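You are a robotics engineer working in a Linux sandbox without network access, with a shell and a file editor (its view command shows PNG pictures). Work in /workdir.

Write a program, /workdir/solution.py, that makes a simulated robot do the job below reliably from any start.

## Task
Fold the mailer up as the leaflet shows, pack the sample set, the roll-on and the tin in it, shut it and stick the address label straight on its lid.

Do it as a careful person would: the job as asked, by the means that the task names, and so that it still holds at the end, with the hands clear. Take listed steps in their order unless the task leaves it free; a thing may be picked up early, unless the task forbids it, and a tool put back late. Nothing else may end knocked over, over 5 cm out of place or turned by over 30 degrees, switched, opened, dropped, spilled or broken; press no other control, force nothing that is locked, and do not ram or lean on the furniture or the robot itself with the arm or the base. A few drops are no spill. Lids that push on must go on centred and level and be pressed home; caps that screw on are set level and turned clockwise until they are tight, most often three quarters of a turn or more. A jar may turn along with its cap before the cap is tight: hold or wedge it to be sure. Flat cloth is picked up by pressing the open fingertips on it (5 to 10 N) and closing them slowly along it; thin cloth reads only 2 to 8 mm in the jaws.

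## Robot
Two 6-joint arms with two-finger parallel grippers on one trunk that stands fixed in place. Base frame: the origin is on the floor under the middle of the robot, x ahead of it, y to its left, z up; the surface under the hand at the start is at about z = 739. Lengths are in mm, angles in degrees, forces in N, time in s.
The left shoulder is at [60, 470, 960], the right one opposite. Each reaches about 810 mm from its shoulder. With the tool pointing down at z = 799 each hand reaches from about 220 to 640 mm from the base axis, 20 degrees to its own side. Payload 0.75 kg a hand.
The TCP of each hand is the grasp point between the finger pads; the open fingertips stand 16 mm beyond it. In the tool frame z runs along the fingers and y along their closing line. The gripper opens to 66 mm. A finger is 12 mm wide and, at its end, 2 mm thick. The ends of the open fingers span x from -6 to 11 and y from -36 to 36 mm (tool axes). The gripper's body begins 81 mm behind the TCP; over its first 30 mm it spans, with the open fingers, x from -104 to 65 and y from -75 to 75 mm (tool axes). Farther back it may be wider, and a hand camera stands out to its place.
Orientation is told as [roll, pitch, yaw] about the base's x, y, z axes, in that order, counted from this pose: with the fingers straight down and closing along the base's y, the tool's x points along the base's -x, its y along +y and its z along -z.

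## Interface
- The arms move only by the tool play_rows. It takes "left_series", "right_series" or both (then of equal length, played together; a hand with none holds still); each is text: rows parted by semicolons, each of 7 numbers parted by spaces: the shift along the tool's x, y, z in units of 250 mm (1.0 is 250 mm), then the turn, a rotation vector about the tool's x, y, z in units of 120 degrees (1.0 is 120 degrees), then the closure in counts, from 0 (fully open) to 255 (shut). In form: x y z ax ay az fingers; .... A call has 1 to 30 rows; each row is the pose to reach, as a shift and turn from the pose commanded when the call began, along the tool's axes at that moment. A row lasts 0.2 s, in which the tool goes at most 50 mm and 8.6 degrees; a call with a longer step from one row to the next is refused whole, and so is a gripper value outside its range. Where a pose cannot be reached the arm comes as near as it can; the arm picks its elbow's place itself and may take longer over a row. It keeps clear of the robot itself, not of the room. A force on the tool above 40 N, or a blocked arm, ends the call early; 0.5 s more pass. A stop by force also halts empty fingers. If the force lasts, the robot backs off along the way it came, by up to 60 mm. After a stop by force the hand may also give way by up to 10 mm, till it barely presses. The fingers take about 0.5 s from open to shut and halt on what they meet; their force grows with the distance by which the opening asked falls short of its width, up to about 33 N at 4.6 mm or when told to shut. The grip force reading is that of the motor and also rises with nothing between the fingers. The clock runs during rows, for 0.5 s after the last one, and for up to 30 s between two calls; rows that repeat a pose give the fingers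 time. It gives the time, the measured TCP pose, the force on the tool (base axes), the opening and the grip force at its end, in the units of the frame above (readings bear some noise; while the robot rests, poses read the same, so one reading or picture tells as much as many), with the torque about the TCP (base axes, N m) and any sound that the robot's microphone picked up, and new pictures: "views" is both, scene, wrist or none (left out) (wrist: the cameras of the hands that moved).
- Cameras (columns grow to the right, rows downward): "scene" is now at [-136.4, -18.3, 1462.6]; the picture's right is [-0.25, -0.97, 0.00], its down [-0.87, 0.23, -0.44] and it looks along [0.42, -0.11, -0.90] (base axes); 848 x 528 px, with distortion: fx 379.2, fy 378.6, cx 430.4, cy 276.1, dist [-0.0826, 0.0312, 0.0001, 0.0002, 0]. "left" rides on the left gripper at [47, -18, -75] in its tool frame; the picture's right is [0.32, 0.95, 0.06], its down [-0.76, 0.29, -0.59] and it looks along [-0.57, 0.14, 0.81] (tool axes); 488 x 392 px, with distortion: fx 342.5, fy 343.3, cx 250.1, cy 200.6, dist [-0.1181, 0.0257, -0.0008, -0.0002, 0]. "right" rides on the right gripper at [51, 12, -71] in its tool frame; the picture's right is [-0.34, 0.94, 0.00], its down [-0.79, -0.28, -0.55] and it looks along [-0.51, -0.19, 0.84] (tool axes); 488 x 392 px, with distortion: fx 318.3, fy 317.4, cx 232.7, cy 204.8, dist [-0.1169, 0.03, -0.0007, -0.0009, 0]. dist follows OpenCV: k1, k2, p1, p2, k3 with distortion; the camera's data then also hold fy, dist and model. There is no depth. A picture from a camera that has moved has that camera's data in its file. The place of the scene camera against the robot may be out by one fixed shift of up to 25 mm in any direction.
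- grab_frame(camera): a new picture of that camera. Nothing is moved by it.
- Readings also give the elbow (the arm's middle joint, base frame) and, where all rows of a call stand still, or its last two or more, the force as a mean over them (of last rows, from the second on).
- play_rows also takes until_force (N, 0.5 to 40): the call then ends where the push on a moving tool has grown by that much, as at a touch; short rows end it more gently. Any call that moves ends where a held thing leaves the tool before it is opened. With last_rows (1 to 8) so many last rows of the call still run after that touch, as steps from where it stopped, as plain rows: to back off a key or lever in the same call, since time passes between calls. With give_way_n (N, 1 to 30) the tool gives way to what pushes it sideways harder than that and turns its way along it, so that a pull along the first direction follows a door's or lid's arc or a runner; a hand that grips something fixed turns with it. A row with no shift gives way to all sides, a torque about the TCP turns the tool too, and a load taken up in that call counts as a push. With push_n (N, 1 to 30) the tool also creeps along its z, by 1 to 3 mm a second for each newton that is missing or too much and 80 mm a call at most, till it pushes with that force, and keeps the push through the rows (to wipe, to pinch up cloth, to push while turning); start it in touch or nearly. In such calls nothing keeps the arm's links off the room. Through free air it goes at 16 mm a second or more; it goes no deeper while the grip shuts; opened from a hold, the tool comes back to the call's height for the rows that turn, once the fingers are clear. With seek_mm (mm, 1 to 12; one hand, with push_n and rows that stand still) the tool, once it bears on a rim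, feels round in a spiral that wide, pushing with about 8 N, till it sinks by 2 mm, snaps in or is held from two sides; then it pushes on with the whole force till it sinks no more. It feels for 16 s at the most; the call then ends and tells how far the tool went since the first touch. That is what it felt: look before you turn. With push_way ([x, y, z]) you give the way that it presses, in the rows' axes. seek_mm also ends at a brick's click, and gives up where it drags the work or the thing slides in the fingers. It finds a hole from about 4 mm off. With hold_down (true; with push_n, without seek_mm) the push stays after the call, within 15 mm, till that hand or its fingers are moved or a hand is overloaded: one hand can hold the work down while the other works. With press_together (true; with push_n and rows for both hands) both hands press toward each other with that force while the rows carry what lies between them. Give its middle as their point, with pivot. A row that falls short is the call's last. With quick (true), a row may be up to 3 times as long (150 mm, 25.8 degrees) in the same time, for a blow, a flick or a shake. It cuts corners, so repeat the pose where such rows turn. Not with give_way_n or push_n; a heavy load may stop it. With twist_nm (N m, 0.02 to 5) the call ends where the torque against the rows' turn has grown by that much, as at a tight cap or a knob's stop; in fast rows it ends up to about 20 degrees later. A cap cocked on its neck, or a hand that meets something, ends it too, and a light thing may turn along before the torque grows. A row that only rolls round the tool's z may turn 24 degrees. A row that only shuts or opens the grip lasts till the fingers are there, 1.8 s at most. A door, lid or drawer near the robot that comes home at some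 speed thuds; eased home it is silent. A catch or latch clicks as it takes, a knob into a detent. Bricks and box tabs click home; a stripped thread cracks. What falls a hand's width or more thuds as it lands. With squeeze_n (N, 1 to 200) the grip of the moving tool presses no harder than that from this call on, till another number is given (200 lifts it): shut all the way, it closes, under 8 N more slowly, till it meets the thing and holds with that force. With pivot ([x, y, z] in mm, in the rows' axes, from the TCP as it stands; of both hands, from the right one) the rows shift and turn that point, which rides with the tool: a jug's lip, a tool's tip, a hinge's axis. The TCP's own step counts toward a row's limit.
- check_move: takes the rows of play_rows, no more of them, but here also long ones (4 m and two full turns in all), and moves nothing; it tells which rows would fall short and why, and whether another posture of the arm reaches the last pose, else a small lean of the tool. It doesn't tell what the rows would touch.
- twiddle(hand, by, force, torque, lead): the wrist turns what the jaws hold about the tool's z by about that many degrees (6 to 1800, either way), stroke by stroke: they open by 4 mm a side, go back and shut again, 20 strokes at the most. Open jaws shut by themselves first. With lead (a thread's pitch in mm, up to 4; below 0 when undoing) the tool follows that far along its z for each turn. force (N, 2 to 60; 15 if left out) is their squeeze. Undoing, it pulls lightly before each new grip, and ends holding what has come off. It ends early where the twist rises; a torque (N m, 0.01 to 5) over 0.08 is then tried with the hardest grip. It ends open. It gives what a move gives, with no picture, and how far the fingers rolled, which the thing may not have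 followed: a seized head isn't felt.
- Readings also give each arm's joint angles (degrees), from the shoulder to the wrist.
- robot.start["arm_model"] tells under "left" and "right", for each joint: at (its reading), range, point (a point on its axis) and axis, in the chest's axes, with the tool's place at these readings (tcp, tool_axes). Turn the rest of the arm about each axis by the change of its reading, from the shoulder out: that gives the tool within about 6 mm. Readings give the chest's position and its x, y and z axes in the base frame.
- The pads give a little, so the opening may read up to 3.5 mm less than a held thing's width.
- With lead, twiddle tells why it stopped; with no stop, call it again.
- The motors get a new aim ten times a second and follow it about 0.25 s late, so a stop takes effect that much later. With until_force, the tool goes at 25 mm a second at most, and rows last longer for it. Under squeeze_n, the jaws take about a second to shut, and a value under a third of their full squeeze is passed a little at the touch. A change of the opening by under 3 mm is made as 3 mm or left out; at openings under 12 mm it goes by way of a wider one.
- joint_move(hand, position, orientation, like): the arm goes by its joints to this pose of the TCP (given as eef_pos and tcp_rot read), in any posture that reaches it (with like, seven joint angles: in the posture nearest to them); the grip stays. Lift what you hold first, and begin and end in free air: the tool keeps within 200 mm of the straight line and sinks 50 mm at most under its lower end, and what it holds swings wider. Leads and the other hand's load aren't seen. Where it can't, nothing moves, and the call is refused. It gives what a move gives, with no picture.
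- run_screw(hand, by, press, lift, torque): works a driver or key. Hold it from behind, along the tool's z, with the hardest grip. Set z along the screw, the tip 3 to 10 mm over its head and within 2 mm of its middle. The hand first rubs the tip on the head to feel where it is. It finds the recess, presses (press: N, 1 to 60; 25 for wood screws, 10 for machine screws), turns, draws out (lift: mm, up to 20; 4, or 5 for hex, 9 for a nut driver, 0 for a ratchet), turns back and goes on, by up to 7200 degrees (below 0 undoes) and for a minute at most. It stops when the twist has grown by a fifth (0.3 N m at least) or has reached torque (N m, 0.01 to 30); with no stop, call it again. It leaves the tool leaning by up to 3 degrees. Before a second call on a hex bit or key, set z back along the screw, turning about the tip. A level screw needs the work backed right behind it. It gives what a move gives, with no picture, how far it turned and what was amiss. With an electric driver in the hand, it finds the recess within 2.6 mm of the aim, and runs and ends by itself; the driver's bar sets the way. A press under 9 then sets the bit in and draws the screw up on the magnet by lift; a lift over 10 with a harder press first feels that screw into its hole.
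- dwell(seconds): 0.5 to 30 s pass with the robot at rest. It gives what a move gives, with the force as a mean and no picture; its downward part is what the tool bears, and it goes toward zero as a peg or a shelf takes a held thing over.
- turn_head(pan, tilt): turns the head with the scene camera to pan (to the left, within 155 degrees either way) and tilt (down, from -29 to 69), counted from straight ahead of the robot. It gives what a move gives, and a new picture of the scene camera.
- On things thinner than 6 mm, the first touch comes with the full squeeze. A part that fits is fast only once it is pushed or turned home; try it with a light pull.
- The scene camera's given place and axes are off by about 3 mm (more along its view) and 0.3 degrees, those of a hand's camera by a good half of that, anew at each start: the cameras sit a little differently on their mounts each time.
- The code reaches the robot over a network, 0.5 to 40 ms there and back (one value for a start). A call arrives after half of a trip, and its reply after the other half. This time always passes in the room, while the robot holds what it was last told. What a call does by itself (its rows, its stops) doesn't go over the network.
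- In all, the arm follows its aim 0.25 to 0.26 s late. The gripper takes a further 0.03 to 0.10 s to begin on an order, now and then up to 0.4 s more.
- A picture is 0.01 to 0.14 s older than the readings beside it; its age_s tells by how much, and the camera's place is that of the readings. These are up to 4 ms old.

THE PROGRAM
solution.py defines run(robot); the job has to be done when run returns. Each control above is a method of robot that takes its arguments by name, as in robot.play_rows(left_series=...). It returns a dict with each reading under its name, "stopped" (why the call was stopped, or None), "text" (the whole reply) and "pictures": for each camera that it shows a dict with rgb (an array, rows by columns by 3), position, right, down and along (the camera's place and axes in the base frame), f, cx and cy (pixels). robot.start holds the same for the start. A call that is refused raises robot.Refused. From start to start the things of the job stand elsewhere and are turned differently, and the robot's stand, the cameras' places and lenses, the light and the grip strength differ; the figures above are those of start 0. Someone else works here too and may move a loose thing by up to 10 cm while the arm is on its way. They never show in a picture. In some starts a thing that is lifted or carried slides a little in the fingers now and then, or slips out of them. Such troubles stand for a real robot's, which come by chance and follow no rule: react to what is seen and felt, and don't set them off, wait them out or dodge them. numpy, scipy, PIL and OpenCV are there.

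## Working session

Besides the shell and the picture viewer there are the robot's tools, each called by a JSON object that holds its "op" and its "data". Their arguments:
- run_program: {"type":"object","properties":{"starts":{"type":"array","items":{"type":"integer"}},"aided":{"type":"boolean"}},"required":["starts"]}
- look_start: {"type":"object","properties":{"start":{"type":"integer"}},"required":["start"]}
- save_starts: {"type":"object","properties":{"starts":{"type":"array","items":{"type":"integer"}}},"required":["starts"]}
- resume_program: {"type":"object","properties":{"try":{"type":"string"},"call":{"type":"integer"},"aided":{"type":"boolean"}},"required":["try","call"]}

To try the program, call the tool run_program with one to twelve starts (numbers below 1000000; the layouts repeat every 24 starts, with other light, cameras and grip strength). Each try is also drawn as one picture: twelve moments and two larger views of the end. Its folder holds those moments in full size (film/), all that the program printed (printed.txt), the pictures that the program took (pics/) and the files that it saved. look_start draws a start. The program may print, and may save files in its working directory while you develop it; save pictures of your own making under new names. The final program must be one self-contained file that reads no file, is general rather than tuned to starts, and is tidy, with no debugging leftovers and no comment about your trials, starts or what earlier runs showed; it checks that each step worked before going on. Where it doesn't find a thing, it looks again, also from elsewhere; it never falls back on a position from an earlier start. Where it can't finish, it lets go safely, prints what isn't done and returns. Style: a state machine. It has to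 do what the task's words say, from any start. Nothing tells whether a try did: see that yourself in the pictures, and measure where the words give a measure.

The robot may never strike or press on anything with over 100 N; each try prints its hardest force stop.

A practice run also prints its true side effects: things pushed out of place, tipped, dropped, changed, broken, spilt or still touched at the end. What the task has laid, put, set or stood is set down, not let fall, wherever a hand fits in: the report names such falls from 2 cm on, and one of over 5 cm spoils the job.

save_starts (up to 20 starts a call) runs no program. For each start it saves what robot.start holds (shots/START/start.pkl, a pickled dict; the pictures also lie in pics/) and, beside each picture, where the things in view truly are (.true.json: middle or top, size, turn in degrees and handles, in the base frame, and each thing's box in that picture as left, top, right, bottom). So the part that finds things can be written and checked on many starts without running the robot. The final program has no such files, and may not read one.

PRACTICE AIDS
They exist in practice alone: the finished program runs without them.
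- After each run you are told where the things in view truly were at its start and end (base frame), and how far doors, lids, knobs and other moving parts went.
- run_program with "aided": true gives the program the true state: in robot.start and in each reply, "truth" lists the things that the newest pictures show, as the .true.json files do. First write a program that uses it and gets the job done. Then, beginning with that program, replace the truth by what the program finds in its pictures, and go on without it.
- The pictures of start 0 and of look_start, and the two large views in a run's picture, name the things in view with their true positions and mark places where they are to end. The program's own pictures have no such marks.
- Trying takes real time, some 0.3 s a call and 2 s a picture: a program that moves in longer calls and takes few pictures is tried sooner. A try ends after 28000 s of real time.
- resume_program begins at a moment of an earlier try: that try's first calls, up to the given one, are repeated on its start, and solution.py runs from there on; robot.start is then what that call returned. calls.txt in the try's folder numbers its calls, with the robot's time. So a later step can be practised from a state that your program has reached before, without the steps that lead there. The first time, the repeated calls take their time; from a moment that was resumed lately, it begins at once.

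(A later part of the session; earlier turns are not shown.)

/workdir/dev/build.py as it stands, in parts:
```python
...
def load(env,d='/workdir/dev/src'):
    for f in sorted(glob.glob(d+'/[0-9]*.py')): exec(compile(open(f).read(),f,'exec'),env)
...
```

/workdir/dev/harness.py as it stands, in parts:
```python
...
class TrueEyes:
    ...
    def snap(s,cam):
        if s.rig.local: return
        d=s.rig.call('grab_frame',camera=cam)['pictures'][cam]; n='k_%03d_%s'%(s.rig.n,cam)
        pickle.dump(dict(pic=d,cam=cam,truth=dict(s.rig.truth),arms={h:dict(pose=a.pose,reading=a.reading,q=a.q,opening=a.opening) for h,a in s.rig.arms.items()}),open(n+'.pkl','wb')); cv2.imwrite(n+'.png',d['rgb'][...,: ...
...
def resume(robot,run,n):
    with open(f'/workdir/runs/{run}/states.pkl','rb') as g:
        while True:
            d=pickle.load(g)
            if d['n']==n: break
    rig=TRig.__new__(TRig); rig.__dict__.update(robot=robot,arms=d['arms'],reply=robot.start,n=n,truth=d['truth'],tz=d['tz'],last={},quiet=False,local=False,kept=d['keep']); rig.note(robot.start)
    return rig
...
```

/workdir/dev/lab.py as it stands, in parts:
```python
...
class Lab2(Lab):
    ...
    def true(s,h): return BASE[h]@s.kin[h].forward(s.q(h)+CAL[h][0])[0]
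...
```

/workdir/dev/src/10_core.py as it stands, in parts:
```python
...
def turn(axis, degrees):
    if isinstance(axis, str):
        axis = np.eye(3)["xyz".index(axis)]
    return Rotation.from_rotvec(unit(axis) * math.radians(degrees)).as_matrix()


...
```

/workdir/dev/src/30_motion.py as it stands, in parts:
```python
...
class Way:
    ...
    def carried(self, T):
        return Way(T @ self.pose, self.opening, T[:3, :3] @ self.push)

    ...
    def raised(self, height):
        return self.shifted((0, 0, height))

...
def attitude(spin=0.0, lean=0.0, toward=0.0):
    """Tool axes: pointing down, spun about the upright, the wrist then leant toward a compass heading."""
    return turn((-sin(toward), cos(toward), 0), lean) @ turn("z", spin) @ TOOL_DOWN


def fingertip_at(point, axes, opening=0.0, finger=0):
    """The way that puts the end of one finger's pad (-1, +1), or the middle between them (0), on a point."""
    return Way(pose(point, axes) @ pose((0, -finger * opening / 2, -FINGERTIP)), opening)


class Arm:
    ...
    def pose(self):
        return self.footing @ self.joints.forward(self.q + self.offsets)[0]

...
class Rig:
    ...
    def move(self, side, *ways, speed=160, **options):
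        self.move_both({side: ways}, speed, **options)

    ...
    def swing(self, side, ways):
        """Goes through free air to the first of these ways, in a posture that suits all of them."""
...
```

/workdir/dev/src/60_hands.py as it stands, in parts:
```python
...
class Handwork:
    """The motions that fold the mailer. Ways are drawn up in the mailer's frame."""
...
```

```bash
cd /workdir/dev; cat src/60_hands.py
```

```text
# ---------------------------------------------------------------- handwork on the mailer

CREASE_STIFFNESS = 0.024


def spring_force(name, fold, rest, radius):
    """About how hard a panel pushes back, at this distance from its crease."""
    return CREASE_STIFFNESS * PANELS[name].width * np.clip(fold - rest, 0, 8 + 0.4 * fold) / radius


def on_face(mailer, name, point, axes, gap=0.0):
    """The shut fingertips against the outer face of a panel, at a point of the blank. The axes are in the mailer's frame."""
    frame, axes = mailer.frame(name), mailer.place[:3, :3] @ axes
    bulge = np.abs(frame[:3, 2] @ axes) @ (6, 2, 0)
    return fingertip_at(apply(frame, (*point, -bulge - gap)), axes)


def astride(way, frame, gap):
    """Keeps the leading fingertip of this way where it is, and opens the jaws till the other is behind a panel."""
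    axes, tip = way.pose[:3, :3], apply(way.pose, (0, 0, FINGERTIP))
    slope = axes[:, 1] @ frame[:3, 2]
    opening = np.clip((apply(inverse(frame), tip)[2] + gap) / abs(slope), 0, FULL_OPENING)
    return fingertip_at(tip, axes, opening, np.sign(slope)).pushing(way.push)


def pinching(mailer, name, point, spin, opening=0.0, skew=0.0):
    """The fingers on both faces of a panel, pointing at its crease, with their ends on a point of the blank."""
    axes = turn("z", skew) @ attitude(spin, 90, heading(PANELS[name].outward))
    return fingertip_at((*point, CARD / 2), axes, opening).carried(mailer.frame(name))


class Handwork:
    """The motions that fold the mailer. Ways are drawn up in the mailer's frame."""

    def __init__(self, rig, eyes):
        self.rig = rig
        self.arms = rig.arms
        self.eyes = eyes

    @property
    def mailer(self):
        return self.eyes.mailer

    def tip(self, point, axes, opening=0.0, finger=0):
        return fingertip_at(point, axes, opening, finger).carried(self.mailer.place)

    def station(self, side, way):
        """The same attitude at the hand's waiting place, where it has room to turn."""
        return Way(pose((360, self.mailer.place[1, 3] + SIDES[side] * 260, 230), way.pose[:3, :3]), way.opening)

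    def prepare(self, side, *ways):
        self.rig.swing(side, [self.station(side, ways[0]), *ways])

    def leave(self, side, *ways):
        last = ways[-1] if ways else self.arms[side].aim
        self.rig.move(side, *ways, self.station(side, last))

    def hold_down(self, side, point, axes, force=18, opening=0.0):
        way = self.tip((*point, CARD), axes, opening)
        self.prepare(side, way.raised(100), way)
        self.touch_down({side: way}, force)

    def touch_down(self, ways, force):
        """Sets the fingertips down and presses from where they have come to rest."""
        self.rig.move_both({side: [way.raised(110), way.raised(12), way.raised(4), way.raised(1.5), way.raised(1.5).pushing((0, 0, -5))]
                            for side, way in ways.items()})
        self.rig.move_both({side: [Way(self.arms[side].pose, way.opening).pushing((0, 0, -force))] for side, way in ways.items()})

    def let_up(self, side):
        way = self.arms[side].aim
        self.leave(side, way.raised(5), way.raised(110))

    def flap_finger(self, name, along, spin, rake=0.0):
        """Gives the ways of the outer open finger at a flap's free edge: by fold, distance beyond the edge and lean."""
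        panel = PANELS[name]
        finger = int(np.sign(attitude(spin)[:, 1] @ panel.outward))

        def way(fold, beyond, lean, opening=FULL_OPENING):
            point = apply(panel.swing(fold), (*panel.point(along, panel.length + beyond), 0))
            return self.tip(point, attitude(spin, lean, heading(panel.outward)) @ turn("y", -rake), opening, finger)

        return way

    def crank(self, fingers, far=44, force=10, lean=12):
        """Lifts flat flaps off the table by friction on their free edges, and lets them spring back."""
        def inward(finger, fold):
            return unit(finger(fold, 0, lean).pose[:3, 3] - finger(fold, 1, lean).pose[:3, 3])

        def each(path, speed):
            self.rig.move_both({side: path(finger, self.arms[side]) for side, finger in fingers.items()}, speed)

        def down(finger, arm):
            way = finger(0, 7, lean)
            return [way.raised(110), way.raised(10), way.raised(3), way.raised(1).pushing((0, 0, -4))]

        def up_to_edge(finger, arm):
            table = 1 + arm.lag[2]
            against = finger(0, -4, lean).raised(table)
            return [finger(0, 7, lean).raised(table), against, against, against.pushing(3 * inward(finger, 0))]

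        def arc(finger, arm):
            shift = arm.pose[:3, 3] - finger(0, 0, lean).pose[:3, 3]
            return [finger(fold, 0, lean).shifted(shift).pushing(force * inward(finger, fold)) for fold in (0, 0, *steps(0, far, 9))]

        each(down, 160)
        each(up_to_edge, 15)
        each(arc, 100)
        self.eyes.observe()
        each(lambda finger, arm: [finger(far, 12, lean), finger(25, 14, lean)], 100)

    def slide_blank(self, goal):
        """Slides the blank over the table with a fingertip of each hand."""
        start = self.mailer.place
        holds = {side: self.tip((20, s * 135, CARD), attitude(0, 0, s * 100)) for side, s in SIDES.items()}
        for side, way in holds.items():
            self.prepare(side, way)
        self.touch_down(holds, 6)
        stages = [blend(start, goal, t) @ inverse(start) for t in np.linspace(0, 1, 7)]
        paths = {}
        for side, arm in self.arms.items():
            ways = [arm.aim.carried(T) for T in stages]
            paths[side] = [b.pushing(b.push + 2.5 * unit(b.pose[:3, 3] - a.pose[:3, 3])) for a, b in zip(ways, ways[1:])]
        self.rig.move_both(paths, speed=50)
        self.rig.move_both({side: [way.carried(stages[-1]).raised(height) for height in (5, 100)] for side, way in holds.items()})
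        self.rig.move_both({side: [self.station(side, arm.aim)] for side, arm in self.arms.items()})

    def lift_back_wall(self):
        self.hold_down("right", (0, -20), attitude(-90), 20)
        self.eyes.observe()
        finger = self.flap_finger("left back ear", 102, 0, 8)
        under = [finger(*values) for values in ((8, 14, 40), (5, 6, 40), (5, -7, 40), (17, -14, 40), (32, -22, 40), (48, -28, 40))]
        lift = [self.ear_grip(back, 51 - back / 3, -18, 0) for back in steps(0, 72, 6)]
        lower = [self.ear_grip(back, 30, -18) for back in steps(66, 36, 10)]
        self.prepare("left", under[0], *lift)
        self.rig.move("left", under[0].raised(90), under[0])
        self.rig.move("left", *under, lift[0].opened(8), lift[0], speed=50)
        self.rig.move("left", *lift, speed=80)
        self.rig.wait(7)
        self.rig.move("left", *lower, lower[-1].opened(20), speed=80)
        self.leave("left", self.arms["left"].aim.withdrawn(50))
        self.let_up("right")

    def fold_front_wall(self, far=152):
        name = "front wall"
        self.hold_down("left", (-5, 162), attitude(90, 18, 90), 20, FULL_OPENING)
        rest = self.eyes.observe().folds[name]
        finger = self.flap_finger(name, 25, 90, 20)

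        def over(fold):
            beyond, lean = (np.interp(fold, (rest - 6, rest + 25, rest + 60, 160), values) for values in ((-1, -6, -12, -12), (13, 15, 20, 35)))
            force = spring_force(name, fold, 0, 71 + beyond) * self.mailer.folded({name: max(fold, 60)}).frame(name)[:3, 2]
            return finger(fold, beyond, lean, np.interp(fold, (60, 110), (66, 30))).pushing(force)

        ways = [finger(rest - 8, 8, 13), *map(over, steps(rest - 8, far, 6))]
        self.prepare("right", *ways)
        self.rig.move("right", ways[0].raised(110), ways[0])
        self.rig.move("right", *ways, speed=80)
        self.rig.wait(7)
        self.eyes.observe()
        back = [finger(fold, -12, 25, 30) for fold in steps(far, 75, 10)]
        self.leave("right", *back, back[-1].raised(60))
        self.let_up("left")

    def roll_ways(self, name, point, far, axes):
        """One finger folds a flap over while the other comes to back the panel that it hangs on."""
        panel, rest = PANELS[name], self.mailer.folds[name]

        def way(fold, gap=0.0):
            mailer = self.mailer.folded({name: fold})
            force = spring_force(name, fold, rest, point(fold)[1]) * mailer.frame(name)[:3, 2] * (gap == 0)
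            backing = mailer.frame(panel.parent)
            force -= min(0, force @ backing[:3, 2]) * backing[:3, 2]
            leading = on_face(mailer, name, panel.point(*point(fold)), axes(fold), gap).pushing(force)
            return astride(leading, backing, np.interp(fold, (30, 80, 110, 135), (0, 9, 9, 0)) + gap)

        return way, [way(fold) for fold in steps(rest, far, 7)]

    def let_go(self, side):
        way = self.arms[side].aim.raised(0)
        self.leave(side, way, way.opened(40), way.opened(40).raised(60))

    def ear_grip(self, back, ear, skew, rest=None):
        """The left hand's hold on the back ear, by which it turns the back wall."""
        mailer = self.mailer.folded({"back wall": back, "left back ear": ear})
        force = 0 if rest is None else spring_force("back wall", back, rest, 90)
        return pinching(mailer, "left back ear", (106, 122), 0, 0, skew).pushing(force * mailer.frame("back wall")[:3, 2])

    def hold_back_wall(self, upright=92):
        """Raises the back wall with a finger behind it, and shuts the jaws on it."""
        self.hold_down("right", (-22, -55), attitude(-90), 20)
        rest = self.eyes.observe().folds["back wall"]

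        def behind(fold, depth=12.0, gap=0.0):
            frame = self.mailer.folded({"back wall": fold}).frame("back wall")
            axes = turn("x", np.interp(fold, (28, 70), (25, 0))) @ turn("z", np.interp(fold, (28, 90), (-11, -23))) @ attitude(0, 90, 90)
            way = fingertip_at((116, 95 - depth, -gap), axes, np.interp(fold, (45, 85), (50, 14)), 1).carried(frame)
            return way.pushing(spring_force("back wall", fold, rest, 57) * frame[:3, 2])

        start = behind(rest, 12, 6)
        lift = [behind(fold, np.interp(fold, (rest, upright), (12, 18))) for fold in steps(rest, upright, 6)]
        shut = Way(lift[-1].pose @ pose((0, (lift[-1].opening - CARD) / 2, 0)), 0, lift[-1].push)
        self.prepare("left", start, *lift)
        self.rig.move("left", start.withdrawn(90), start)
        self.rig.move("left", *lift, shut, shut, speed=80)
        self.rig.move("left", Way(self.arms["left"].pose).pushing((0, 0, -6)))
        self.let_up("right")

    def start_front_wall(self):
        self.hold_down("left", (50, 40), attitude(0), 26)
        self.eyes.observe()
        finger = self.flap_finger("front wall", 27, -82, -6)
        self.prepare("right", finger(0, 7, 12))
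        self.crank({"right": finger}, 55)
        self.leave("right", self.arms["right"].aim.raised(80))
        self.let_up("left")

    def raise_side(self, side):
        path = [self.side_finger(side, -1, *key, FULL_OPENING) for key in
                ((255, 3, 25), (240, 3, 25), (232, 25, 30), (212, 52, 35), (180, 80, 35), (140, 98, 35), (105, 100, 35))]
        self.prepare(side, *path)
        self.rig.move(side, path[0].raised(100), path[0].raised(8))
        self.rig.move(side, *path, speed=90)
        self.rig.move(side, path[-2], path[-3], path[-3].withdrawn(15), path[-3].withdrawn(30).raised(50))

    def roll_side(self, side, press=18, steep=69):
        def riding(lean, force):
            depth = np.interp(lean, (0, steep), (20, 9))
            way = self.side_finger(side, 1, 90.5 - depth * sin(lean), 74 - depth * cos(lean), lean, (9.3 + depth * sin(lean)) / cos(lean))
            return way.pushing(self.mailer.place[:3, :3] @ (0, -SIDES[side] * 0.12 * force * sin(lean), -force))

        up = [self.side_finger(side, 1, *key) for key in
              ((222, 34, 42, 0), (180, 36, 42, 0), (163, 62, 50, 15), (135, 83, 60, 35), (100, 92, 68, 55), (83, 90, steep, 58))]
        over = [riding(steep, 0), *[riding(lean, np.interp(lean, (0, 50), (8, press))) for lean in steps(steep, 0, 9)]]
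        self.rig.move(side, up[0].raised(110), up[0])
        self.rig.move(side, *up, *over, over[-1].opened(0), speed=70)
        self.rig.wait(1)
        self.eyes.observe()

    def side_finger(self, side, finger, v, z, lean, opening):
        """A fingertip (the inner one +1, the outer one -1) at a side wall, the jaws closing across the wall."""
        s = SIDES[side]
        rake = np.interp(v, (90, 200), (-12, 6))
        return self.tip((-35, s * v, z), attitude(180, lean, s * 90) @ turn("y", rake), opening, s * finger)

    def start_side_walls(self):
        fingers = {side: self.flap_finger(side + " inner wall", 0, 0) for side in SIDES}
        for side, finger in fingers.items():
            self.prepare(side, finger(0, 7, 12))
        self.crank(fingers, 64, 8)
        self.rig.move_both({side: [arm.aim.raised(80), self.station(side, arm.aim)] for side, arm in self.arms.items()})

    def start_back_ear(self):
        self.hold_down("right", (48, -20), attitude(-90), 26)
        self.eyes.observe()
        finger = self.flap_finger("left back ear", 76, 0)
        self.prepare("left", finger(0, 7, 12))
        self.crank({"left": finger}, 50)
        self.leave("left", self.arms["left"].aim.raised(80))
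        self.let_up("right")

    def twist_ear(self, side, far=156):
        """Takes a front ear from above and turns it in."""
        s, name = SIDES[side], side + " front ear"
        wall, rest = self.mailer.folds["front wall"], self.mailer.folds[name]

        def grip(fold, opening=0.0):
            mailer = self.mailer.folded({"front wall": np.interp(fold, (rest, rest + 30), (wall, min(wall, 88))), name: fold})
            return pinching(mailer, name, (-107, s * 133), 0, opening, s * 104)

        twist = [grip(fold) for fold in steps(rest, far, 6.5)]
        back = [grip(fold) for fold in steps(far, 90, 6.5)]
        self.prepare(side, grip(rest, 30), *twist)
        self.rig.move(side, grip(rest, 30).withdrawn(70), grip(rest, 30), grip(rest), *twist)
        self.rig.wait(8)
        self.leave(side, *back, grip(90, 26), grip(90, 26).withdrawn(70))

    def drag(self, side, goal):
        """Slides the mailer to another place with the hand that grips it."""
        arm = self.arms[side]
        held = arm.aim
        there = held.carried(goal @ inverse(self.mailer.place))
        self.rig.move(side, held.raised(0), there.raised(0), speed=60)
        self.rig.move(side, Way(arm.pose, held.opening, there.push))

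    def roll_flap(self, side, name, along, radius, far=154):
        """Folds in a flap at the side of the upright back wall or lid."""
        s, rest = SIDES[side], self.mailer.folds[name]

        def axes(fold):
            spin, lean, toward = (np.interp(fold, (0, 90), values) for values in ((-66, -84), (54, 63), (62, 84)))
            return attitude(s * spin, lean, s * toward)

        way, over = self.roll_ways(name, lambda fold: (along, np.interp(fold, (60, 120), (radius, 32))), far, axes)
        start = way(rest, 10)
        self.prepare(side, start.withdrawn(60), *over)
        self.rig.move(side, start.withdrawn(60), start)
        self.rig.move(side, *over, speed=80)
        self.rig.wait(8)
        self.leave(side, way(120, 4), way(100, 4), way(90, 10), way(90, 10).withdrawn(70))

    def twist_tuck(self, side):
        s = SIDES[side]
        self.twist_flap(side, "tuck flap", (284, s * 66), -s * 90, s * 70, 100, 6)

    def hold_wall_top(self, side, force=16):
        s = SIDES[side]
        way = self.tip((-30, s * 89.5, 78), attitude(-s * 90, 35, s * 90), 30)
        self.prepare(side, way.raised(110), way)
        self.touch_down({side: way}, force)

    def shut_lid(self, side):
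        s, folds = SIDES[side], self.mailer.folds

        def fork(lid, tuck, gap=0.0):
            mailer = self.mailer.folded({"lid": lid, "tuck flap": tuck})
            axes = turn("y", np.interp(lid, (0, 55), (0, -20))) @ attitude(-s * 90, 40, s * 90)
            leading = on_face(mailer, "tuck flap", (284, s * 35), axes, gap)
            return astride(leading, mailer.frame("lid"), np.interp(tuck, (70, 100), (8, 1)) + gap)

        level = 180 - folds["back wall"]
        start = vec(folds["lid"], folds["tuck flap"])
        keys = [start, vec(20, 85), vec(40, 106), vec(level - 38, 112), vec(level - 24, 108)]
        ways = [fork(*(a + (b - a) * t)) for a, b in zip(keys, keys[1:]) for t in (0.25, 0.5, 0.75, 1)]
        press = [on_face(self.mailer.folded({"lid": lid}), "lid", (208, s * 35), ways[-1].carried(inverse(self.mailer.place)).pose[:3, :3])
                 for lid in steps(level - 22, level + 1, 5)]
        rear = int(np.sign(ways[-1].pose[:3, 1] @ self.mailer.place[:3, 0]))
        press = [Way(way.pose @ pose((0, -rear * FULL_OPENING / 2, 0)), FULL_OPENING) for way in press]
        above = fork(*start, 10)
        self.prepare(side, above.withdrawn(60), *ways, *press)
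        self.rig.move(side, above.withdrawn(60).shifted((0, s * 80, 0)), above.withdrawn(50), above)
        self.rig.move(side, *ways, speed=60)
        self.rig.move(side, *press, press[-1].pushing((0, 0, -4)), speed=60)
        self.rig.wait(8)
        self.leave(side, press[-1].raised(60))

    def twist_flap(self, side, name, point, spin, skew, far, seconds):
        """Takes a flap by its faces, turns it well over, and lets go where it will come to rest."""
        rest, back = self.mailer.folds[name], min(far - 35, 90)

        def grip(fold, opening=0.0):
            return pinching(self.mailer.folded({name: fold}), name, point, spin, opening, skew)

        near = grip(rest, 36)
        twist = [grip(fold) for fold in steps(rest, far, 6.5)]
        self.prepare(side, near.withdrawn(80), near, *twist)
        self.rig.move(side, near.withdrawn(80), near, twist[0], *twist)
        self.rig.wait(seconds)
        self.leave(side, *map(grip, steps(far, back, 6.5)), grip(back - 10, 30), grip(back - 10, 30).withdrawn(80))

    def twist_wing(self, side):
        s = SIDES[side]
        self.twist_flap(side, side + " lid wing", (203, s * 131), 0, -s * 48, 136, 8)
```

```bash
cd /workdir/dev; cat harness.py; cat loader.py; cat S.py; cat build.py; cat ed.py; cat exp.py
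```

```text
# tracing and truth stand-ins (development only)
from S import *
import sys, pickle
def short(n): return ''.join(w[0] for w in n.split()) if ' ' in n else n
def show(M):
    P=M.place; return '(%.0f %.0f %.0f y%.1f t%.0f) '%(*P[:3,3],heading(P[:3,0]),np.degrees(np.arccos(min(1,P[2,2]))))+' '.join('%s:%.0f'%(short(n),a) for n,a in M.folds.items() if abs(a)>1.5)
def iv(v): return ','.join('%.0f'%x for x in np.round(v)+0.)
class TRig(Rig):
    def __init__(s,robot):
        s.n=0; s.truth={}; s.tz=None; s.last={}; s.quiet=False; s.local=type(robot).__name__=='Fake'; super().__init__(robot); s.note(robot.start)
    def note(s,r):
        for t in r.get('truth',[]): s.truth[t['name']]=t
        if s.tz is None and 'mailer' in s.truth: s.tz=s.truth['mailer']['centre'][2]-1.5
    def real(s):
        if s.local: return s.robot.mailer()
        m=s.truth['mailer']; M=Mailer(pose(vec(*m['centre'])-(0,0,s.tz+1.5),turn('z',m['yaw']+90)@turn('x',m['tilt'])))
        for n,t in s.truth.items():
            if 'now' in t and n[7:] in PANELS: M.folds[n[7:]]=t['now']
        return M
    keep=None
    def call(s,c,**a):
        if not s.local:
            with open('states.pkl','ab') as g: pickle.dump(dict(n=s.n,arms=s.arms,truth=s.truth,tz=s.tz,keep=s.keep() if s.keep else None),g)
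        r=super().call(c,**a); s.n+=1; s.note(r)
        if s.quiet or c=='grab_frame': return r
        f=sys._getframe(1)
        while '30_motion' in f.f_code.co_filename or 'harness' in f.f_code.co_filename: f=f.f_back
        o='%d %.0fs %s:%d'%(s.n,r.get('time_s',0),f.f_code.co_name,f.f_lineno); M=s.real() if s.local or 'mailer' in s.truth else None
        for h,arm in s.arms.items():
            if h+'_series' in a: s.pend.append(h)
        if M is not None:
            now={'place':show(M).split(')')[0]+')',**{short(n):'%s:%.0f'%(short(n),round(v)+0.) for n,v in M.folds.items()}}
            o+=' '+' '.join(v for k,v in now.items() if s.last.get(k,k+':0')!=v); s.last=now
        if s.local: o+=' | '+' '.join('%s=%.0f'%kv for kv in s.robot.touch.items() if kv[1]>.05 and not abs(kv[1]-s.was.get(kv[0],0))<.35*kv[1]); s.was=dict(s.robot.touch); o=o+' '+r['text']; s.robot.touch={}
        else:
            ex={k:r[k] for k in r if not k.startswith(('left_','right_','chest','head','time','text','truth','pictures','stops','stopped')) and 'allow a turn' not in k}
            if ex: o+=' '+str(ex)
        if r.get('stopped'): o+=' (left tool)' if 'left the tool' in r['stopped'] else ' STOPPED '+r['stopped'][:90]
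        if c=='joint_move': o+=' q '+iv(s.arms[a['hand']].q)
        print('\n'+o,end=''); return r
    pend=[]; was={}
    split=0; after=None
    def move_both(s,paths,*a,**k):
        n=max(map(len,paths.values()))
        if s.split and n>s.split+1:
            for i in range(0,n,s.split):
                s.move_both({h:p[i:i+s.split] or p[-1:] for h,p in paths.items()},*a,**k)
                if s.after: s.after(list(paths)[0])
            return
        try: super().move_both(paths,*a,**k)
        finally:
            if not s.quiet:
                for h in paths: arm=s.arms[h]; print(' [%s lag %s F %s o%.0f]'%(h[0].upper(),iv(arm.lag),iv(arm.force),arm.opening),end='')
class TrueEyes:
    def __init__(s,rig): s.rig=rig; s.k=0; s.observe()
    def observe(s,*a,**k):
        if not s.rig.local: s.snap('scene')
        M=s.rig.real(); M.place=pose((*M.place[:2,3],0),turn('z',heading(M.place[:3,0]))); s.mailer=M; return M
    def snap(s,cam):
        if s.rig.local: return
        d=s.rig.call('grab_frame',camera=cam)['pictures'][cam]; n='k_%03d_%s'%(s.rig.n,cam)
        pickle.dump(dict(pic=d,cam=cam,truth=dict(s.rig.truth),arms={h:dict(pose=a.pose,reading=a.reading,q=a.q,opening=a.opening) for h,a in s.rig.arms.items()}),open(n+'.pkl','wb')); cv2.imwrite(n+'.png',d['rgb'][...,::-1])
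def start0(rig):
    CAL={'left':(vec(-0.18,0.24,-0.24,0.61,0.76,0.56),vec(-1.88,0.2,-2.5,0.37,-0.06,0.04)),'right':(vec(-0.07,-0.62,0.73,-1.3,1.73,-1.97),vec(-3.71,-6.01,1.76,0.14,-0.09,-0.05))}
    B0=pose([309,-64,739.3],turn('z',-14))
    for h,c in CAL.items(): a=rig.arms[h]; a.offsets=c[0]; a.footing=pose((0,0,-739.3))@B0@inverse(B0@pose(c[1][:3],from_rotvec(c[1][3:]))); a.aim=Way(a.pose,a.opening)
def local(**k):
    import sim
    f=sim.Fake(**k); rig=TRig(f)
    for a in rig.arms.values(): a.footing=pose((0,0,-sim.TZ)); a.aim=Way(a.pose,66)
    return f,rig,Handwork(rig,TrueEyes(rig))
def qrange(f):
    for h in SIDES: q=np.array(f.qlog[h]); print('\n',h,q.min(0).round(),q.max(0).round(),'min|j5|',abs(q[:,4]).min().round(),end='')
def qs(arm,ways,seed=(0,50,0),every=1):
    import copy
    a=copy.copy(arm); a.joints=copy.copy(arm.joints); a.joints.range=arm.joints.range.copy(); a.joints.range[[3,5]]=(-999,999); q=vec(45,35,85,*seed); o=[]
    for i,w in enumerate(ways):
        q,m=a.angles_for(w.pose,q)
        if i%every==0 or i==len(ways)-1: o.append(iv(q)+('!%.0f'%m if m>1 else ''))
    print(arm.side,'  '.join(o))

def resume(robot,run,n):
    with open(f'/workdir/runs/{run}/states.pkl','rb') as g:
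        while True:
            d=pickle.load(g)
            if d['n']==n: break
    rig=TRig.__new__(TRig); rig.__dict__.update(robot=robot,arms=d['arms'],reply=robot.start,n=n,truth=d['truth'],tz=d['tz'],last={},quiet=False,local=False,kept=d['keep']); rig.note(robot.start)
    return rig
def looker(rig,H,names,cams=('right',)):
    def S(h=0):
        seen=set()
        for c in cams: H.eyes.snap(c); seen|={t['name'] for t in rig.reply['truth']}
        print(' ->',' '.join('%s%.0f'%('' if 'mailer '+n in seen else '?',rig.truth['mailer '+n]['now']) for n in names),end='')
    return S
import sys, traceback, shutil
sys.path.insert(0,'/workdir/dev')
def run(robot):
    env={'robot':robot}
    out=open('out.txt','w',buffering=1); old=sys.stdout; sys.stdout=out
    src=open('/workdir/dev/exp.py').read(); open('exp.py','w').write(src)
    import build; open('built.py','w').write(build.text())
    try: exec(compile('from harness import *\n'+src,'exp','exec'),env)
    except Exception: traceback.print_exc(file=out)
    try: env["rig"].call("grab_frame",camera="scene")
    except Exception: pass
    sys.stdout=old; out.close()
import build
build.load(globals())
np.set_printoptions(suppress=True,precision=1,linewidth=200)
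import glob,sys
def text(): return '\n\n'.join(open(f).read().rstrip('\n')+'\n' for f in sorted(glob.glob('/workdir/dev/src/[0-9]*.py')))
def load(env,d='/workdir/dev/src'):
    for f in sorted(glob.glob(d+'/[0-9]*.py')): exec(compile(open(f).read(),f,'exec'),env)
if __name__=='__main__': open('/workdir/solution.py','w').write(text())
# helper: replace a def (function or method) in a source file by name, or append to the last class
import re,textwrap
def put(path,src):
    path='/workdir/dev/src/'+path; s=open(path).read()
    for m in re.finditer(r'(?ms)^( *)def (\w+)\(.*?(?=^\1def |\Z)',src):
        ind,name,new=m.group(1),m.group(2),m.group(0).rstrip()+'\n'
        o=re.search(r'(?m)^%sdef %s\(.*\n(?:(?:%s .*)?\n)*'%(ind,name,ind),s)
        if o: old=o.group(0); s=s[:o.start()]+new+old[len(old.rstrip())+1:]+s[o.end():]
        else: s=s.rstrip()+('\n\n' if ind else '\n\n\n')+new
    open(path,'w').write(s)
def drop(path,*names):
    path='/workdir/dev/src/'+path; s=open(path).read()
    for n in names:
        s,k=re.subn(r'(?m)^( *)def %s\(.*\n(?:(?:\1 .*)?\n)*'%n,'',s); assert k==1,n
    open(path,'w').write(s)
def sub(path,*pairs):
    path='/workdir/dev/src/'+path; s=open(path).read()
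    for a,b in zip(pairs[::2],pairs[1::2]): assert a in s,a; s=s.replace(a,b)
    open(path,'w').write(s)
rig=resume(robot,'047_start0',365); H=Handwork(rig,TrueEyes(rig)); O=H.eyes.observe
a=rig.arms['right']; l=rig.arms['left']
for n in ('address label','label feeder'): print(rig.truth[n])
print([n for n in rig.truth if 'mailer' not in n])
t=rig.truth['address label']; L=pose(vec(*t['centre'])-(0,0,rig.tz),turn('z',t['yaw']+90))
for p,ax in (((-40,0,50),attitude(180,15,180)),((-40,0,25),attitude(-90,55,180)),((-30,50,20),attitude(-90,45,90))):
    w=fingertip_at(p,ax,66).carried(L)
    try:
        rig.swing('right',[w.raised(100),w]); rig.move('right',w); H.eyes.snap('right'); rig.move('right',w.raised(100))
    except Trouble as e: print(e)
```

View /workdir/start0/pics/000_scene.png

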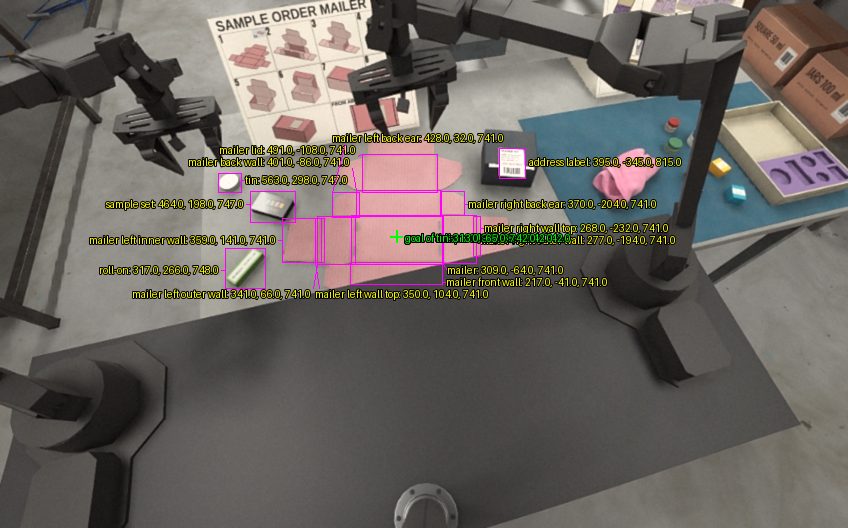

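```bash
cd /workdir/dev; cat blank.py; cat t6.py; cat mont.py crop.py top.py; ls ../runs/048_start0 ../shots/0 ../shots/0/pics
```

```text
from core import *
from scipy.ndimage import map_coordinates
CARD = 3.0
HALF_OUTLINE = [(308.8, 0), (308.8, 58), (306.5, 67), (302, 75), (296, 80), (288, 82.4), (244, 82.6), (242, 87),
                (216, 149), (181, 149), (166, 139.5), (153, 128.3), (142.7, 116.3), (134.5, 101), (131, 87), (128, 95), (127, 123),
                (112, 150), (61.5, 150), (60.3, 152), (60.3, 169), (56, 170), (54, 246), (-54, 246), (-56, 170), (-60.3, 169), (-60.3, 152),
                (-61.5, 150), (-112, 150), (-127, 123), (-128, 95), (-129.8, 94), (-129.8, 12), (-122, 6), (-120.5, 0)]
OUTLINE = np.array(HALF_OUTLINE + [(u, -v) for u, v in HALF_OUTLINE[-2:0:-1]], float)
def pinkness(rgb):
    a=cv2.GaussianBlur(rgb.astype(np.float32),(0,0),0.8)
    return (a[...,0]-a[...,1])/(a[...,0]+a[...,1]+30)
def samples(step=5):
    P=[];N=[];I=[]
    for i,(a,b) in enumerate(zip(OUTLINE,np.roll(OUTLINE,-1,0))):
        L=np.linalg.norm(b-a)
        if L<6: continue
        n=max(1,int(L/step)); d=(b-a)/L
        for k in range(n): P.append(a+(b-a)*(k+.5)/n); N.append([d[1],-d[0]]); I.append(i)
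    return np.array(P),np.array(N),np.array(I)
def lines(step=6):
    P=[];N=[]
    segs=[((u,-80),(u,80)) for u in (-58.8,58.8,129.8,244.3)]
    for s in (1,-1): segs+=[((-15,s*98.3),(15,s*98.3)),((66,s*95),(122,s*95)),((-66,s*95),(-122,s*95)),((140,s*87),(230,s*87)),((22,s*91.5),(41,s*91.5)),((-22,s*91.5),(-41,s*91.5))]
    I=[]
    for i,(a,b) in enumerate(np.array(segs,float)):
        L=np.linalg.norm(b-a); n=max(1,int(L/step)); d=(b-a)/L
        for k in range(n): P.append(a+(b-a)*(k+.5)/n); N.append([d[1],-d[0]]); I.append(100+i)
    return np.array(P),np.array(N),np.array(I)
def nudge(T,x): return T@pose(x[:3],from_rotvec(x[3:]))
def fit_cam(p,C,dbg=None,coarse=45):
    """C: camera pose in the blank frame (guess)."""
    pk=pinkness(p.rgb); g=cv2.GaussianBlur(p.rgb.astype(np.float32).mean(2),(0,0),0.8)
    dark=cv2.dilate(cv2.morphologyEx((g<60).astype(np.uint8),cv2.MORPH_OPEN,np.ones((7,7))),np.ones((9,9)))>0
    v=pk[~dark]; hi=np.percentile(v,97); lo=min(np.percentile(v,10),hi-.1); th=(hi+lo)/2
    m=np.where(dark,0,np.where(pk>th,1,-1)).astype(np.float32)
    P,N,I=samples(); h,w=pk.shape
    if coarse:
        best=(-1e9,)
        for roll in (-4.5,-3,-1.5,0,1.5,3,4.5):
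          for rx in (-4,0,4):
           for ry in (-4,0,4):
            C2=nudge(C,vec(0,0,0,rx,ry,roll))
            yy,xx=np.mgrid[-16:h+16:4,-16:w+16:4]; q=Picture.__new__(Picture); q.__dict__=dict(p.__dict__); q.T=C2
            pts=q.on_level(np.stack([xx,yy],-1),3); M=np.zeros((1000,1000),np.uint8); cv2.fillPoly(M,[(OUTLINE+500).round().astype(np.int32)],1)
            t=cv2.remap(M,(pts[...,0]+500).astype(np.float32),(pts[...,1]+500).astype(np.float32),0).astype(np.float32)*2-1
            sc=cv2.matchTemplate(t,m[::4,::4].copy(),cv2.TM_CCORR); _,mx,_,(ix,iy)=cv2.minMaxLoc(sc)
            if mx>best[0]: best=(mx,nudge(C2,vec(0,0,0,-np.degrees((iy*4-16)/p.K[0,0]),np.degrees((ix*4-16)/p.K[0,0]),0)))
        C=best[1]
    P2,N2,I2=lines()
    for R in (14,10,6,4,3):
        obs=[]
        for kind,(PP,NN,II) in enumerate(((P,N,I),(P2,N2,I2))):
            facing=((C[:2,3]-PP)*NN).sum(1)>0
            X=np.column_stack([PP,np.where(facing&(kind==0),1.5,3.0)]); a=p.project(X,C)
            t=p.project(X+np.column_stack([-NN[:,1],NN[:,0],0*NN[:,0]]),C)-a; n=np.column_stack([t[:,1],-t[:,0]]); n/=np.linalg.norm(n,axis=1)[:,None]+1e-9
            o=p.project(X+np.column_stack([NN,0*NN[:,0]]),C)-a; n*=np.sign((o*n).sum(1))[:,None]
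            s=np.arange(-R,R+.1,.25); q=a[:,None]+n[:,None]*s[None,:,None]
            at=lambda im,d:map_coordinates(im,[(q+n[:,None]*d)[...,1],(q+n[:,None]*d)[...,0]],order=1,mode='nearest')
            if kind==0: sc=(at(pk,-1)-at(pk,1))/(hi-lo)/.25
            else:
                wd=np.maximum(4*np.linalg.norm(o,axis=1),2)[:,None,None]; gg=cv2.GaussianBlur(g,(0,0),max(.5,float(np.median(wd))/3))
                sc=((at(gg,-wd)+at(gg,wd))/2/at(gg,0)-1)/.03
            k=sc.argmax(1); ok=(sc.max(1)>1)&(k>0)&(k<len(s)-1); e=q[np.arange(len(k)),k]
            ok&=p.holds(e,4)&(map_coordinates(dark.astype(float),[e[:,1],e[:,0]],order=0)<.5)&(apply(inverse(C),X)[:,2]>30)
            obs.append((X[ok],e[ok],n[ok],II[ok],np.linalg.norm(o,axis=1)[ok]))
        X,e,n,ii,sca=[np.concatenate(z) for z in zip(*obs)]
        f=lambda x:np.r_[((p.project(X,nudge(C,x))-e)*n).sum(1),x[:3]/15,x[3:]/5]
        r=least_squares(f,np.zeros(6),loss='cauchy',f_scale=R/5); C=nudge(C,r.x)
    if dbg is not None:
        im=p.rgb[...,::-1].copy()
        for q in p.project(np.column_stack([P,0*P[:,0]+3]),C): cv2.circle(im,tuple(int(round(v)) for v in np.clip(q,-999,999)),1,(255,0,0),-1)
        for q in e: cv2.circle(im,tuple(int(round(v)) for v in q),1,(0,255,0),-1)
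        cv2.imwrite(dbg,im)
    return C,(ii,-r.fun[:-6]/sca,X,e,n)
from lab import *
from blank import *
import glob,json
np.set_printoptions(suppress=True,precision=2,linewidth=200)
st=pickle.load(open('../shots/0/start.pkl','rb')); K={h:Kinematics(st,h) for h in SIDES}
B=pose([309,-64,739.3],turn('z',-14))
R=pickle.load(open('cal0.pkl','rb'))
fs=sorted(glob.glob('../runs/007_start0/k_c*.pkl'))
for h in SIDES:
  k=K[h]; S=[]; ST=[]
  for r,f in zip(R,fs):
    if r[0]!=h: continue
    d=pickle.load(open(f,'rb')); S.append(r); ST.append(np.clip((k.solve(d['cmd'][h],r[3])[0]-r[3]-sag(k,r[3])[0])/FRIC*2,-1,1))
  LD=[loads(k,r[3]) for r in S]
  def g6(q):
    now,P,A=k.forward(q); return np.array([np.cross(A[j],apply(now,[-15,0,-110])-P[j])[2]/1000 for j in range(6)])
  GS=[np.tanh(g6(r[3])/vec(1,.01,.01,.01,.01,.003)) for r in S]
  for mode in ((0,0,0),(1,0,0),(1,1,0),(1,1,1)):
    def true(x,i):
        return k.forward(S[i][3]+x[:6]+mode[0]*x[24:30]*ST[i]+mode[1]*x[30:36]*GS[i]+mode[2]*x[6:12]*LD[i][1])[0]
    def cam(x,i): return inverse(nudge(B,x[18:24]))@true(x,i)@nudge(inverse(S[i][2])@S[i][1].T,x[12:18])
    def f(x): return np.concatenate([((r[1].project(r[4],cam(x,i))-r[5])*r[6]).sum(1)*.15 for i,r in enumerate(S)]+[x[:6]/3,x[6:12]/10,x[12:15]/1.5,x[15:18]/.2,x[18:21]/5,x[21:23]/.3,x[23:24]/.3,x[24:]/1])
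    o=least_squares(f,np.zeros(36),loss='soft_l1'); x=o.x; print(h,mode,'px %.2f'%(np.median(abs(o.fun[:-36]))/.15),'off',x[:6],'mount',x[12:15],'base',x[18:24],'\n    st',x[24:30],'gs',x[30:],'flex',x[6:12])
# friction model
for h in SIDES:
  k=K[h]; D=[]
  for f in ('006_start0/free.pkl','007_start0/motion.pkl'):
   for d in recs('../runs/'+f):
    if h not in d['rows'] or d['r'][h+'_eef_pos'][2]<775: continue
    r=d['r']; q=np.delete(r[h+'_joint angles'],2); qm,_=k.solve(read_pose(r,h),q); rows=[d['before'][h]]+d['rows'][h]
    qc,e=k.solve(rows[-1],q); qp,_=k.solve(rows[-2],q); w,t,J=loads(k,qm); D.append((qc-qm,qc-qp,w,t))
  dq,v,w,t=[np.array(x) for x in zip(*D)]
  for j in (1,2):
    for sg in (1,-1):
      m=v[:,j]*sg>1.0; g=(w[m,j]+t[m,j])/2; x=np.polyfit(g,dq[m,j],1); print(h,j,sg,m.sum(),x,(np.polyval(x,g)-dq[m,j]).std().round(2),g.min().round(2),g.max().round(2))
import sys, cv2, numpy as np, os
# usage: mont.py cols width files...
cols=int(sys.argv[1]); w=int(sys.argv[2]); ims=[]
for f in sys.argv[3:]:
    crop=None
    if '@' in f: f,c=f.split('@'); crop=[int(x) for x in c.split(',')]
    a=cv2.imread(f)
    if crop is None and os.environ.get('CROP') and a.shape[1]>700: crop=[int(x) for x in os.environ['CROP'].split(',')]
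    if crop: a=a[crop[1]:crop[3],crop[0]:crop[2]]
    a=cv2.resize(a,(w,int(a.shape[0]*w/a.shape[1])),interpolation=cv2.INTER_AREA if w<a.shape[1] else cv2.INTER_CUBIC)
    cv2.putText(a,os.path.basename(f)[:-4],(3,14),0,0.5,(0,255,255),1); ims.append(a)
h=max(a.shape[0] for a in ims)
ims=[np.pad(a,((0,h-a.shape[0]),(0,0),(0,0))) for a in ims]
while len(ims)%cols: ims.append(ims[0]*0)
cv2.imwrite('/workdir/pics/m.png',np.vstack([np.hstack(ims[i:i+cols]) for i in range(0,len(ims),cols)]))
# crop.py cols x0 y0 x1 y1 scale names...   (k_ pictures of the newest run, or run=NNN)
import sys,cv2,numpy as np,glob,subprocess
a=sys.argv[1:]; cols=int(a[0]); x0,y0,x1,y1=map(int,a[1:5]); sc=float(a[5]); D=subprocess.check_output('/workdir/dev/last',shell=True,text=True).strip(); ims=[]
for n in a[6:]:
    if n.startswith('run='): D=glob.glob('/workdir/runs/%s*'%n[4:])[0]; continue
    f=n if '/' in n else min(glob.glob(f'{D}/k_*.png'),key=lambda f:abs(int(f.split('/k_')[1][:3])-int(n)-.1))
    im=cv2.resize(cv2.imread(f)[y0:y1,x0:x1],None,fx=sc,fy=sc,interpolation=cv2.INTER_CUBIC); cv2.putText(im,n[-14:],(3,14),0,.5,(0,255,255)); ims.append(im)
while len(ims)%cols: ims.append(ims[0]*0)
cv2.imwrite('/workdir/pics/m.png',np.vstack([np.hstack(ims[i:i+cols]) for i in range(0,len(ims),cols)]))
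from S import *
import pickle,json
ims=[]
for k in range(12):
    st=pickle.load(open(f'/workdir/shots/{k}/start.pkl','rb')); tr={t['name']:t for t in json.load(open(f'/workdir/shots/{k}/pics/000_scene.true.json'))['things']}
    P=Picture(st['pictures']['scene']); P.T[:3,3]+=(7,-8,-14); tz=tr['mailer']['centre'][2]-1.5
    xs=np.arange(760,120,-2.5); ys=np.arange(480,-620,-2.5)
    im,ok=P.flatten(pose((0,0,tz)),xs,ys); im=np.ascontiguousarray(im[...,::-1])
    px=lambda p:np.array([[(480-q[1])/2.5,(760-q[0])/2.5] for q in p]).astype(np.int32)
    for n in ('sample set','roll-on','tin','address label'):
        if n in tr:
            t=tr[n]; a,b=np.array(t['size'][:2])/2; cv2.polylines(im,[px(apply(pose(t['centre'],turn('z',t['yaw'])),[(a,b,0),(-a,b,0),(-a,-b,0),(a,-b,0)]))],True,(0,255,255))
    for x in range(200,800,100): cv2.line(im,*map(tuple,px([(x,480),(x,470)]).tolist()),(255,255,255))
    for x in range(200,800,100):
        for y in range(-600,500,100): cv2.circle(im,tuple(px([(x,y)])[0].tolist()),2 if y==0 else 1,(255,0,0),-1)
    cv2.putText(im,str(k),(3,14),0,.5,(0,255,255)); ims.append(im)
    print(k,tz,[(n[:4],tr[n]['centre'][:2],tr[n]['yaw']) for n in ('mailer','sample set','roll-on','tin','address label') if n in tr])
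cv2.imwrite('/workdir/pics/m.png',np.vstack([np.hstack(ims[i:i+4]) for i in (0,4,8)]))
../runs/048_start0:
built.py
calls.txt
exp.py
film
film.png
k_366_scene.pkl
k_366_scene.png
k_369_right.pkl
k_369_right.png
k_373_right.pkl
k_373_right.png
k_377_right.pkl
k_377_right.png
out.txt
pics
printed.txt
solution.py
states.pkl

../shots/0:
pics
start.pkl

../shots/0/pics:
000_left.json
000_left.png
000_left.true.json
000_right.json
000_right.png
000_right.true.json
000_scene.json
000_scene.png
000_scene.true.json
```

```bash
cd /workdir/dev; cat ../runs/048_start0/out.txt; python3 mont.py 3 488 ../runs/048_start0/k_369_right.png ../runs/048_start0/k_373_right.png ../runs/048_start0/k_377_right.png; cat ../runs/048_start0/printed.txt | tail -30; python3 -c "
import json
for t in json.load(open('/workdir/shots/0/pics/000_scene.true.json'))['things']:
    if 'mailer' not in t['name'] or 'inside' in t['name']: print(t)
"
```

```text
{'name': 'address label', 'centre': [395.0, -345.0, 815.0], 'size': [56.0, 80.0, 0.0], 'yaw': -109.0, 'tilt': 0, 'foot_top_z': [814.0, 815.0]}
{'name': 'label feeder', 'centre': [436.0, -359.0, 777.0], 'size': [120.0, 118.0, 75.0], 'yaw': -109.0, 'tilt': 0, 'foot_top_z': [739.0, 814.0]}
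['sample set', 'roll-on', 'tin', 'address label', 'label feeder', 'face cloth']

367 591s <module>:10 (365 -7 0 y2.0 t0) fw:89 bw:91 lid:91 tf:88 low:90 lwt:84 liw:96 lfe:90 lbe:90 llw:89 row:90 rwt:94 riw:86 rfe:90 rbe:90 rlw:89 q 32,-12,119,-12,61,-121
368 593s <module>:10  [R lag 1,0,0 F 0,-1,2 o66]
370 594s <module>:10  [R lag 0,2,2 F 0,-1,-3 o66]
371 596s <module>:10  q 57,-10,141,-68,56,-146
372 597s <module>:10  [R lag -1,1,0 F 0,1,2 o66]
374 599s <module>:10  [R lag 0,0,0 F 1,-1,-4 o66]
375 603s <module>:10  q 42,30,79,-21,108,152
376 605s <module>:10  [R lag 0,-2,0 F 0,1,2 o66]
378 606s <module>:10  [R lag 1,0,1 F -1,1,-3 o66]{'name': 'sample set', 'centre': [464.0, 198.0, 747.0], 'size': [85.0, 52.0, 16.0], 'yaw': 57.0, 'tilt': 0, 'foot_top_z': [739.0, 755.0], 'box': [250, 191, 295, 222]}
{'name': 'mailer inside', 'top': [313.0, -65.0, 742.0], 'size': [152.0, 91.0], 'yaw': -104.0}
{'name': 'roll-on', 'centre': [317.0, 266.0, 748.0], 'size': [87.0, 29.0, 17.0], 'yaw': -45.0, 'tilt': 0, 'foot_top_z': [739.0, 756.0], 'box': [225, 248, 265, 288]}
{'name': 'tin', 'centre': [563.0, 298.0, 747.0], 'size': [48.0, 48.0, 15.0], 'yaw': 45.0, 'tilt': 0, 'foot_top_z': [739.0, 754.0], 'box': [218, 173, 241, 192]}
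{'name': 'address label', 'centre': [395.0, -345.0, 815.0], 'size': [56.0, 80.0, 0.0], 'yaw': -109.0, 'tilt': 0, 'foot_top_z': [814.0, 815.0], 'box': [499, 148, 525, 178]}
```

View /workdir/pics/m.png

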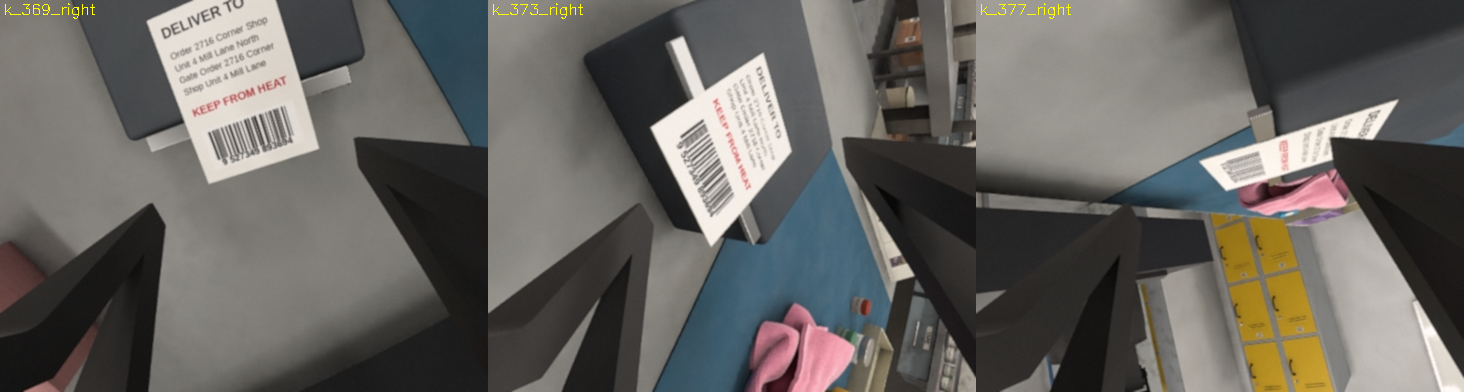

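```bash
cd /workdir/dev; cp loader.py ../solution.py; python3 - <<'E'
import json
for k in range(12):
    tr={t['name']:t for t in json.load(open(f'/workdir/shots/{k}/pics/000_scene.true.json'))['things']}
    print(k,[(n[:4],tr[n]['centre'],tr[n]['yaw']+90,tr[n]['size']) for n in ('address label',) if n in tr], [(tr[n]['centre'],tr[n]['yaw']+90,tr[n]['size']) for n in ('mailer',)])
E
cat > exp.py <<'E'
rig=resume(robot,'047_start0',365); H=Handwork(rig,TrueEyes(rig)); O=H.eyes.observe
a=rig.arms['right']; l=rig.arms['left']
t=rig.truth['address label']; L=pose(vec(*t['centre'])-(0,0,rig.tz),turn('z',t['yaw']+90))
def S():
    H.eyes.snap('right'); H.eyes.snap('left'); t=rig.truth['address label']; print(' LABEL',t['centre'],t['yaw']+90,t['tilt'],t['size'],t['foot_top_z'],end='')
def g(x,z,lean,o): return fingertip_at((x,0,z),attitude(-90,lean,180),o).carried(L)
w=fingertip_at((-40,150,30),attitude(0,55,90),66).carried(L)
try: rig.swing('left',[w.raised(100),w]); rig.move('left',w)
except Trouble as e: print(e)
P=[g(-55,60,65,24),g(-55,3,65,24),g(-29,0,65,24)]
rig.swing('right',P); rig.move('right',*P,speed=80); S()
rig.move('right',g(-29,0,65,12),g(-29,0,65,6),g(-29,0,65,0),g(-29,0,65,0)); S()
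rig.move('right',g(-39,3,65,0),speed=30); S()
rig.move('right',g(-49,20,65,0),speed=30); S()
rig.move('right',g(-55,70,65,0),speed=50); S()
E
```

```text
0 [('addr', [395.0, -345.0, 815.0], -19.0, [56.0, 80.0, 0.0])] [([309.0, -64.0, 741.0], -14.0, [196.0, 118.0, 3.0])]
1 [('addr', [429.0, -353.0, 809.0], 26.0, [56.0, 80.0, 0.0])] [([313.0, -30.0, 736.0], -2.0, [196.0, 118.0, 3.0])]
2 [('addr', [487.0, -443.0, 807.0], -37.0, [56.0, 80.0, 0.0])] [([315.0, -145.0, 733.0], -15.0, [196.0, 118.0, 3.0])]
3 [('addr', [394.0, -421.0, 812.0], -23.0, [56.0, 80.0, 0.0])] [([299.0, -94.0, 739.0], -20.0, [196.0, 118.0, 3.0])]
4 [('addr', [467.0, -390.0, 807.0], 27.0, [56.0, 80.0, 0.0])] [([293.0, -57.0, 733.0], 13.0, [196.0, 118.0, 3.0])]
5 [('addr', [414.0, -347.0, 820.0], -5.0, [56.0, 80.0, 0.0])] [([307.0, 11.0, 747.0], 30.0, [196.0, 118.0, 3.0])]
6 [('addr', [470.0, -358.0, 813.0], -38.0, [56.0, 80.0, 0.0])] [([319.0, -123.0, 739.0], -3.0, [196.0, 118.0, 3.0])]
7 [('addr', [470.0, -496.0, 808.0], 25.0, [56.0, 80.0, 0.0])] [([302.0, -187.0, 735.0], 21.0, [196.0, 118.0, 3.0])]
8 [('addr', [416.0, -389.0, 822.0], 9.0, [56.0, 80.0, 0.0])] [([284.0, -26.0, 748.0], -4.0, [196.0, 118.0, 3.0])]
9 [('addr', [542.0, -378.0, 806.0], 11.0, [56.0, 80.0, 0.0])] [([262.0, -52.0, 732.0], -36.0, [196.0, 118.0, 3.0])]
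10 [('addr', [574.0, -323.0, 807.0], -3.0, [56.0, 80.0, 0.0])] [([261.0, -97.0, 733.0], 15.0, [196.0, 118.0, 3.0])]
11 [('addr', [570.0, -426.0, 815.0], -4.0, [56.0, 80.0, 0.0])] [([297.0, -207.0, 741.0], 22.0, [196.0, 118.0, 3.0])]
```

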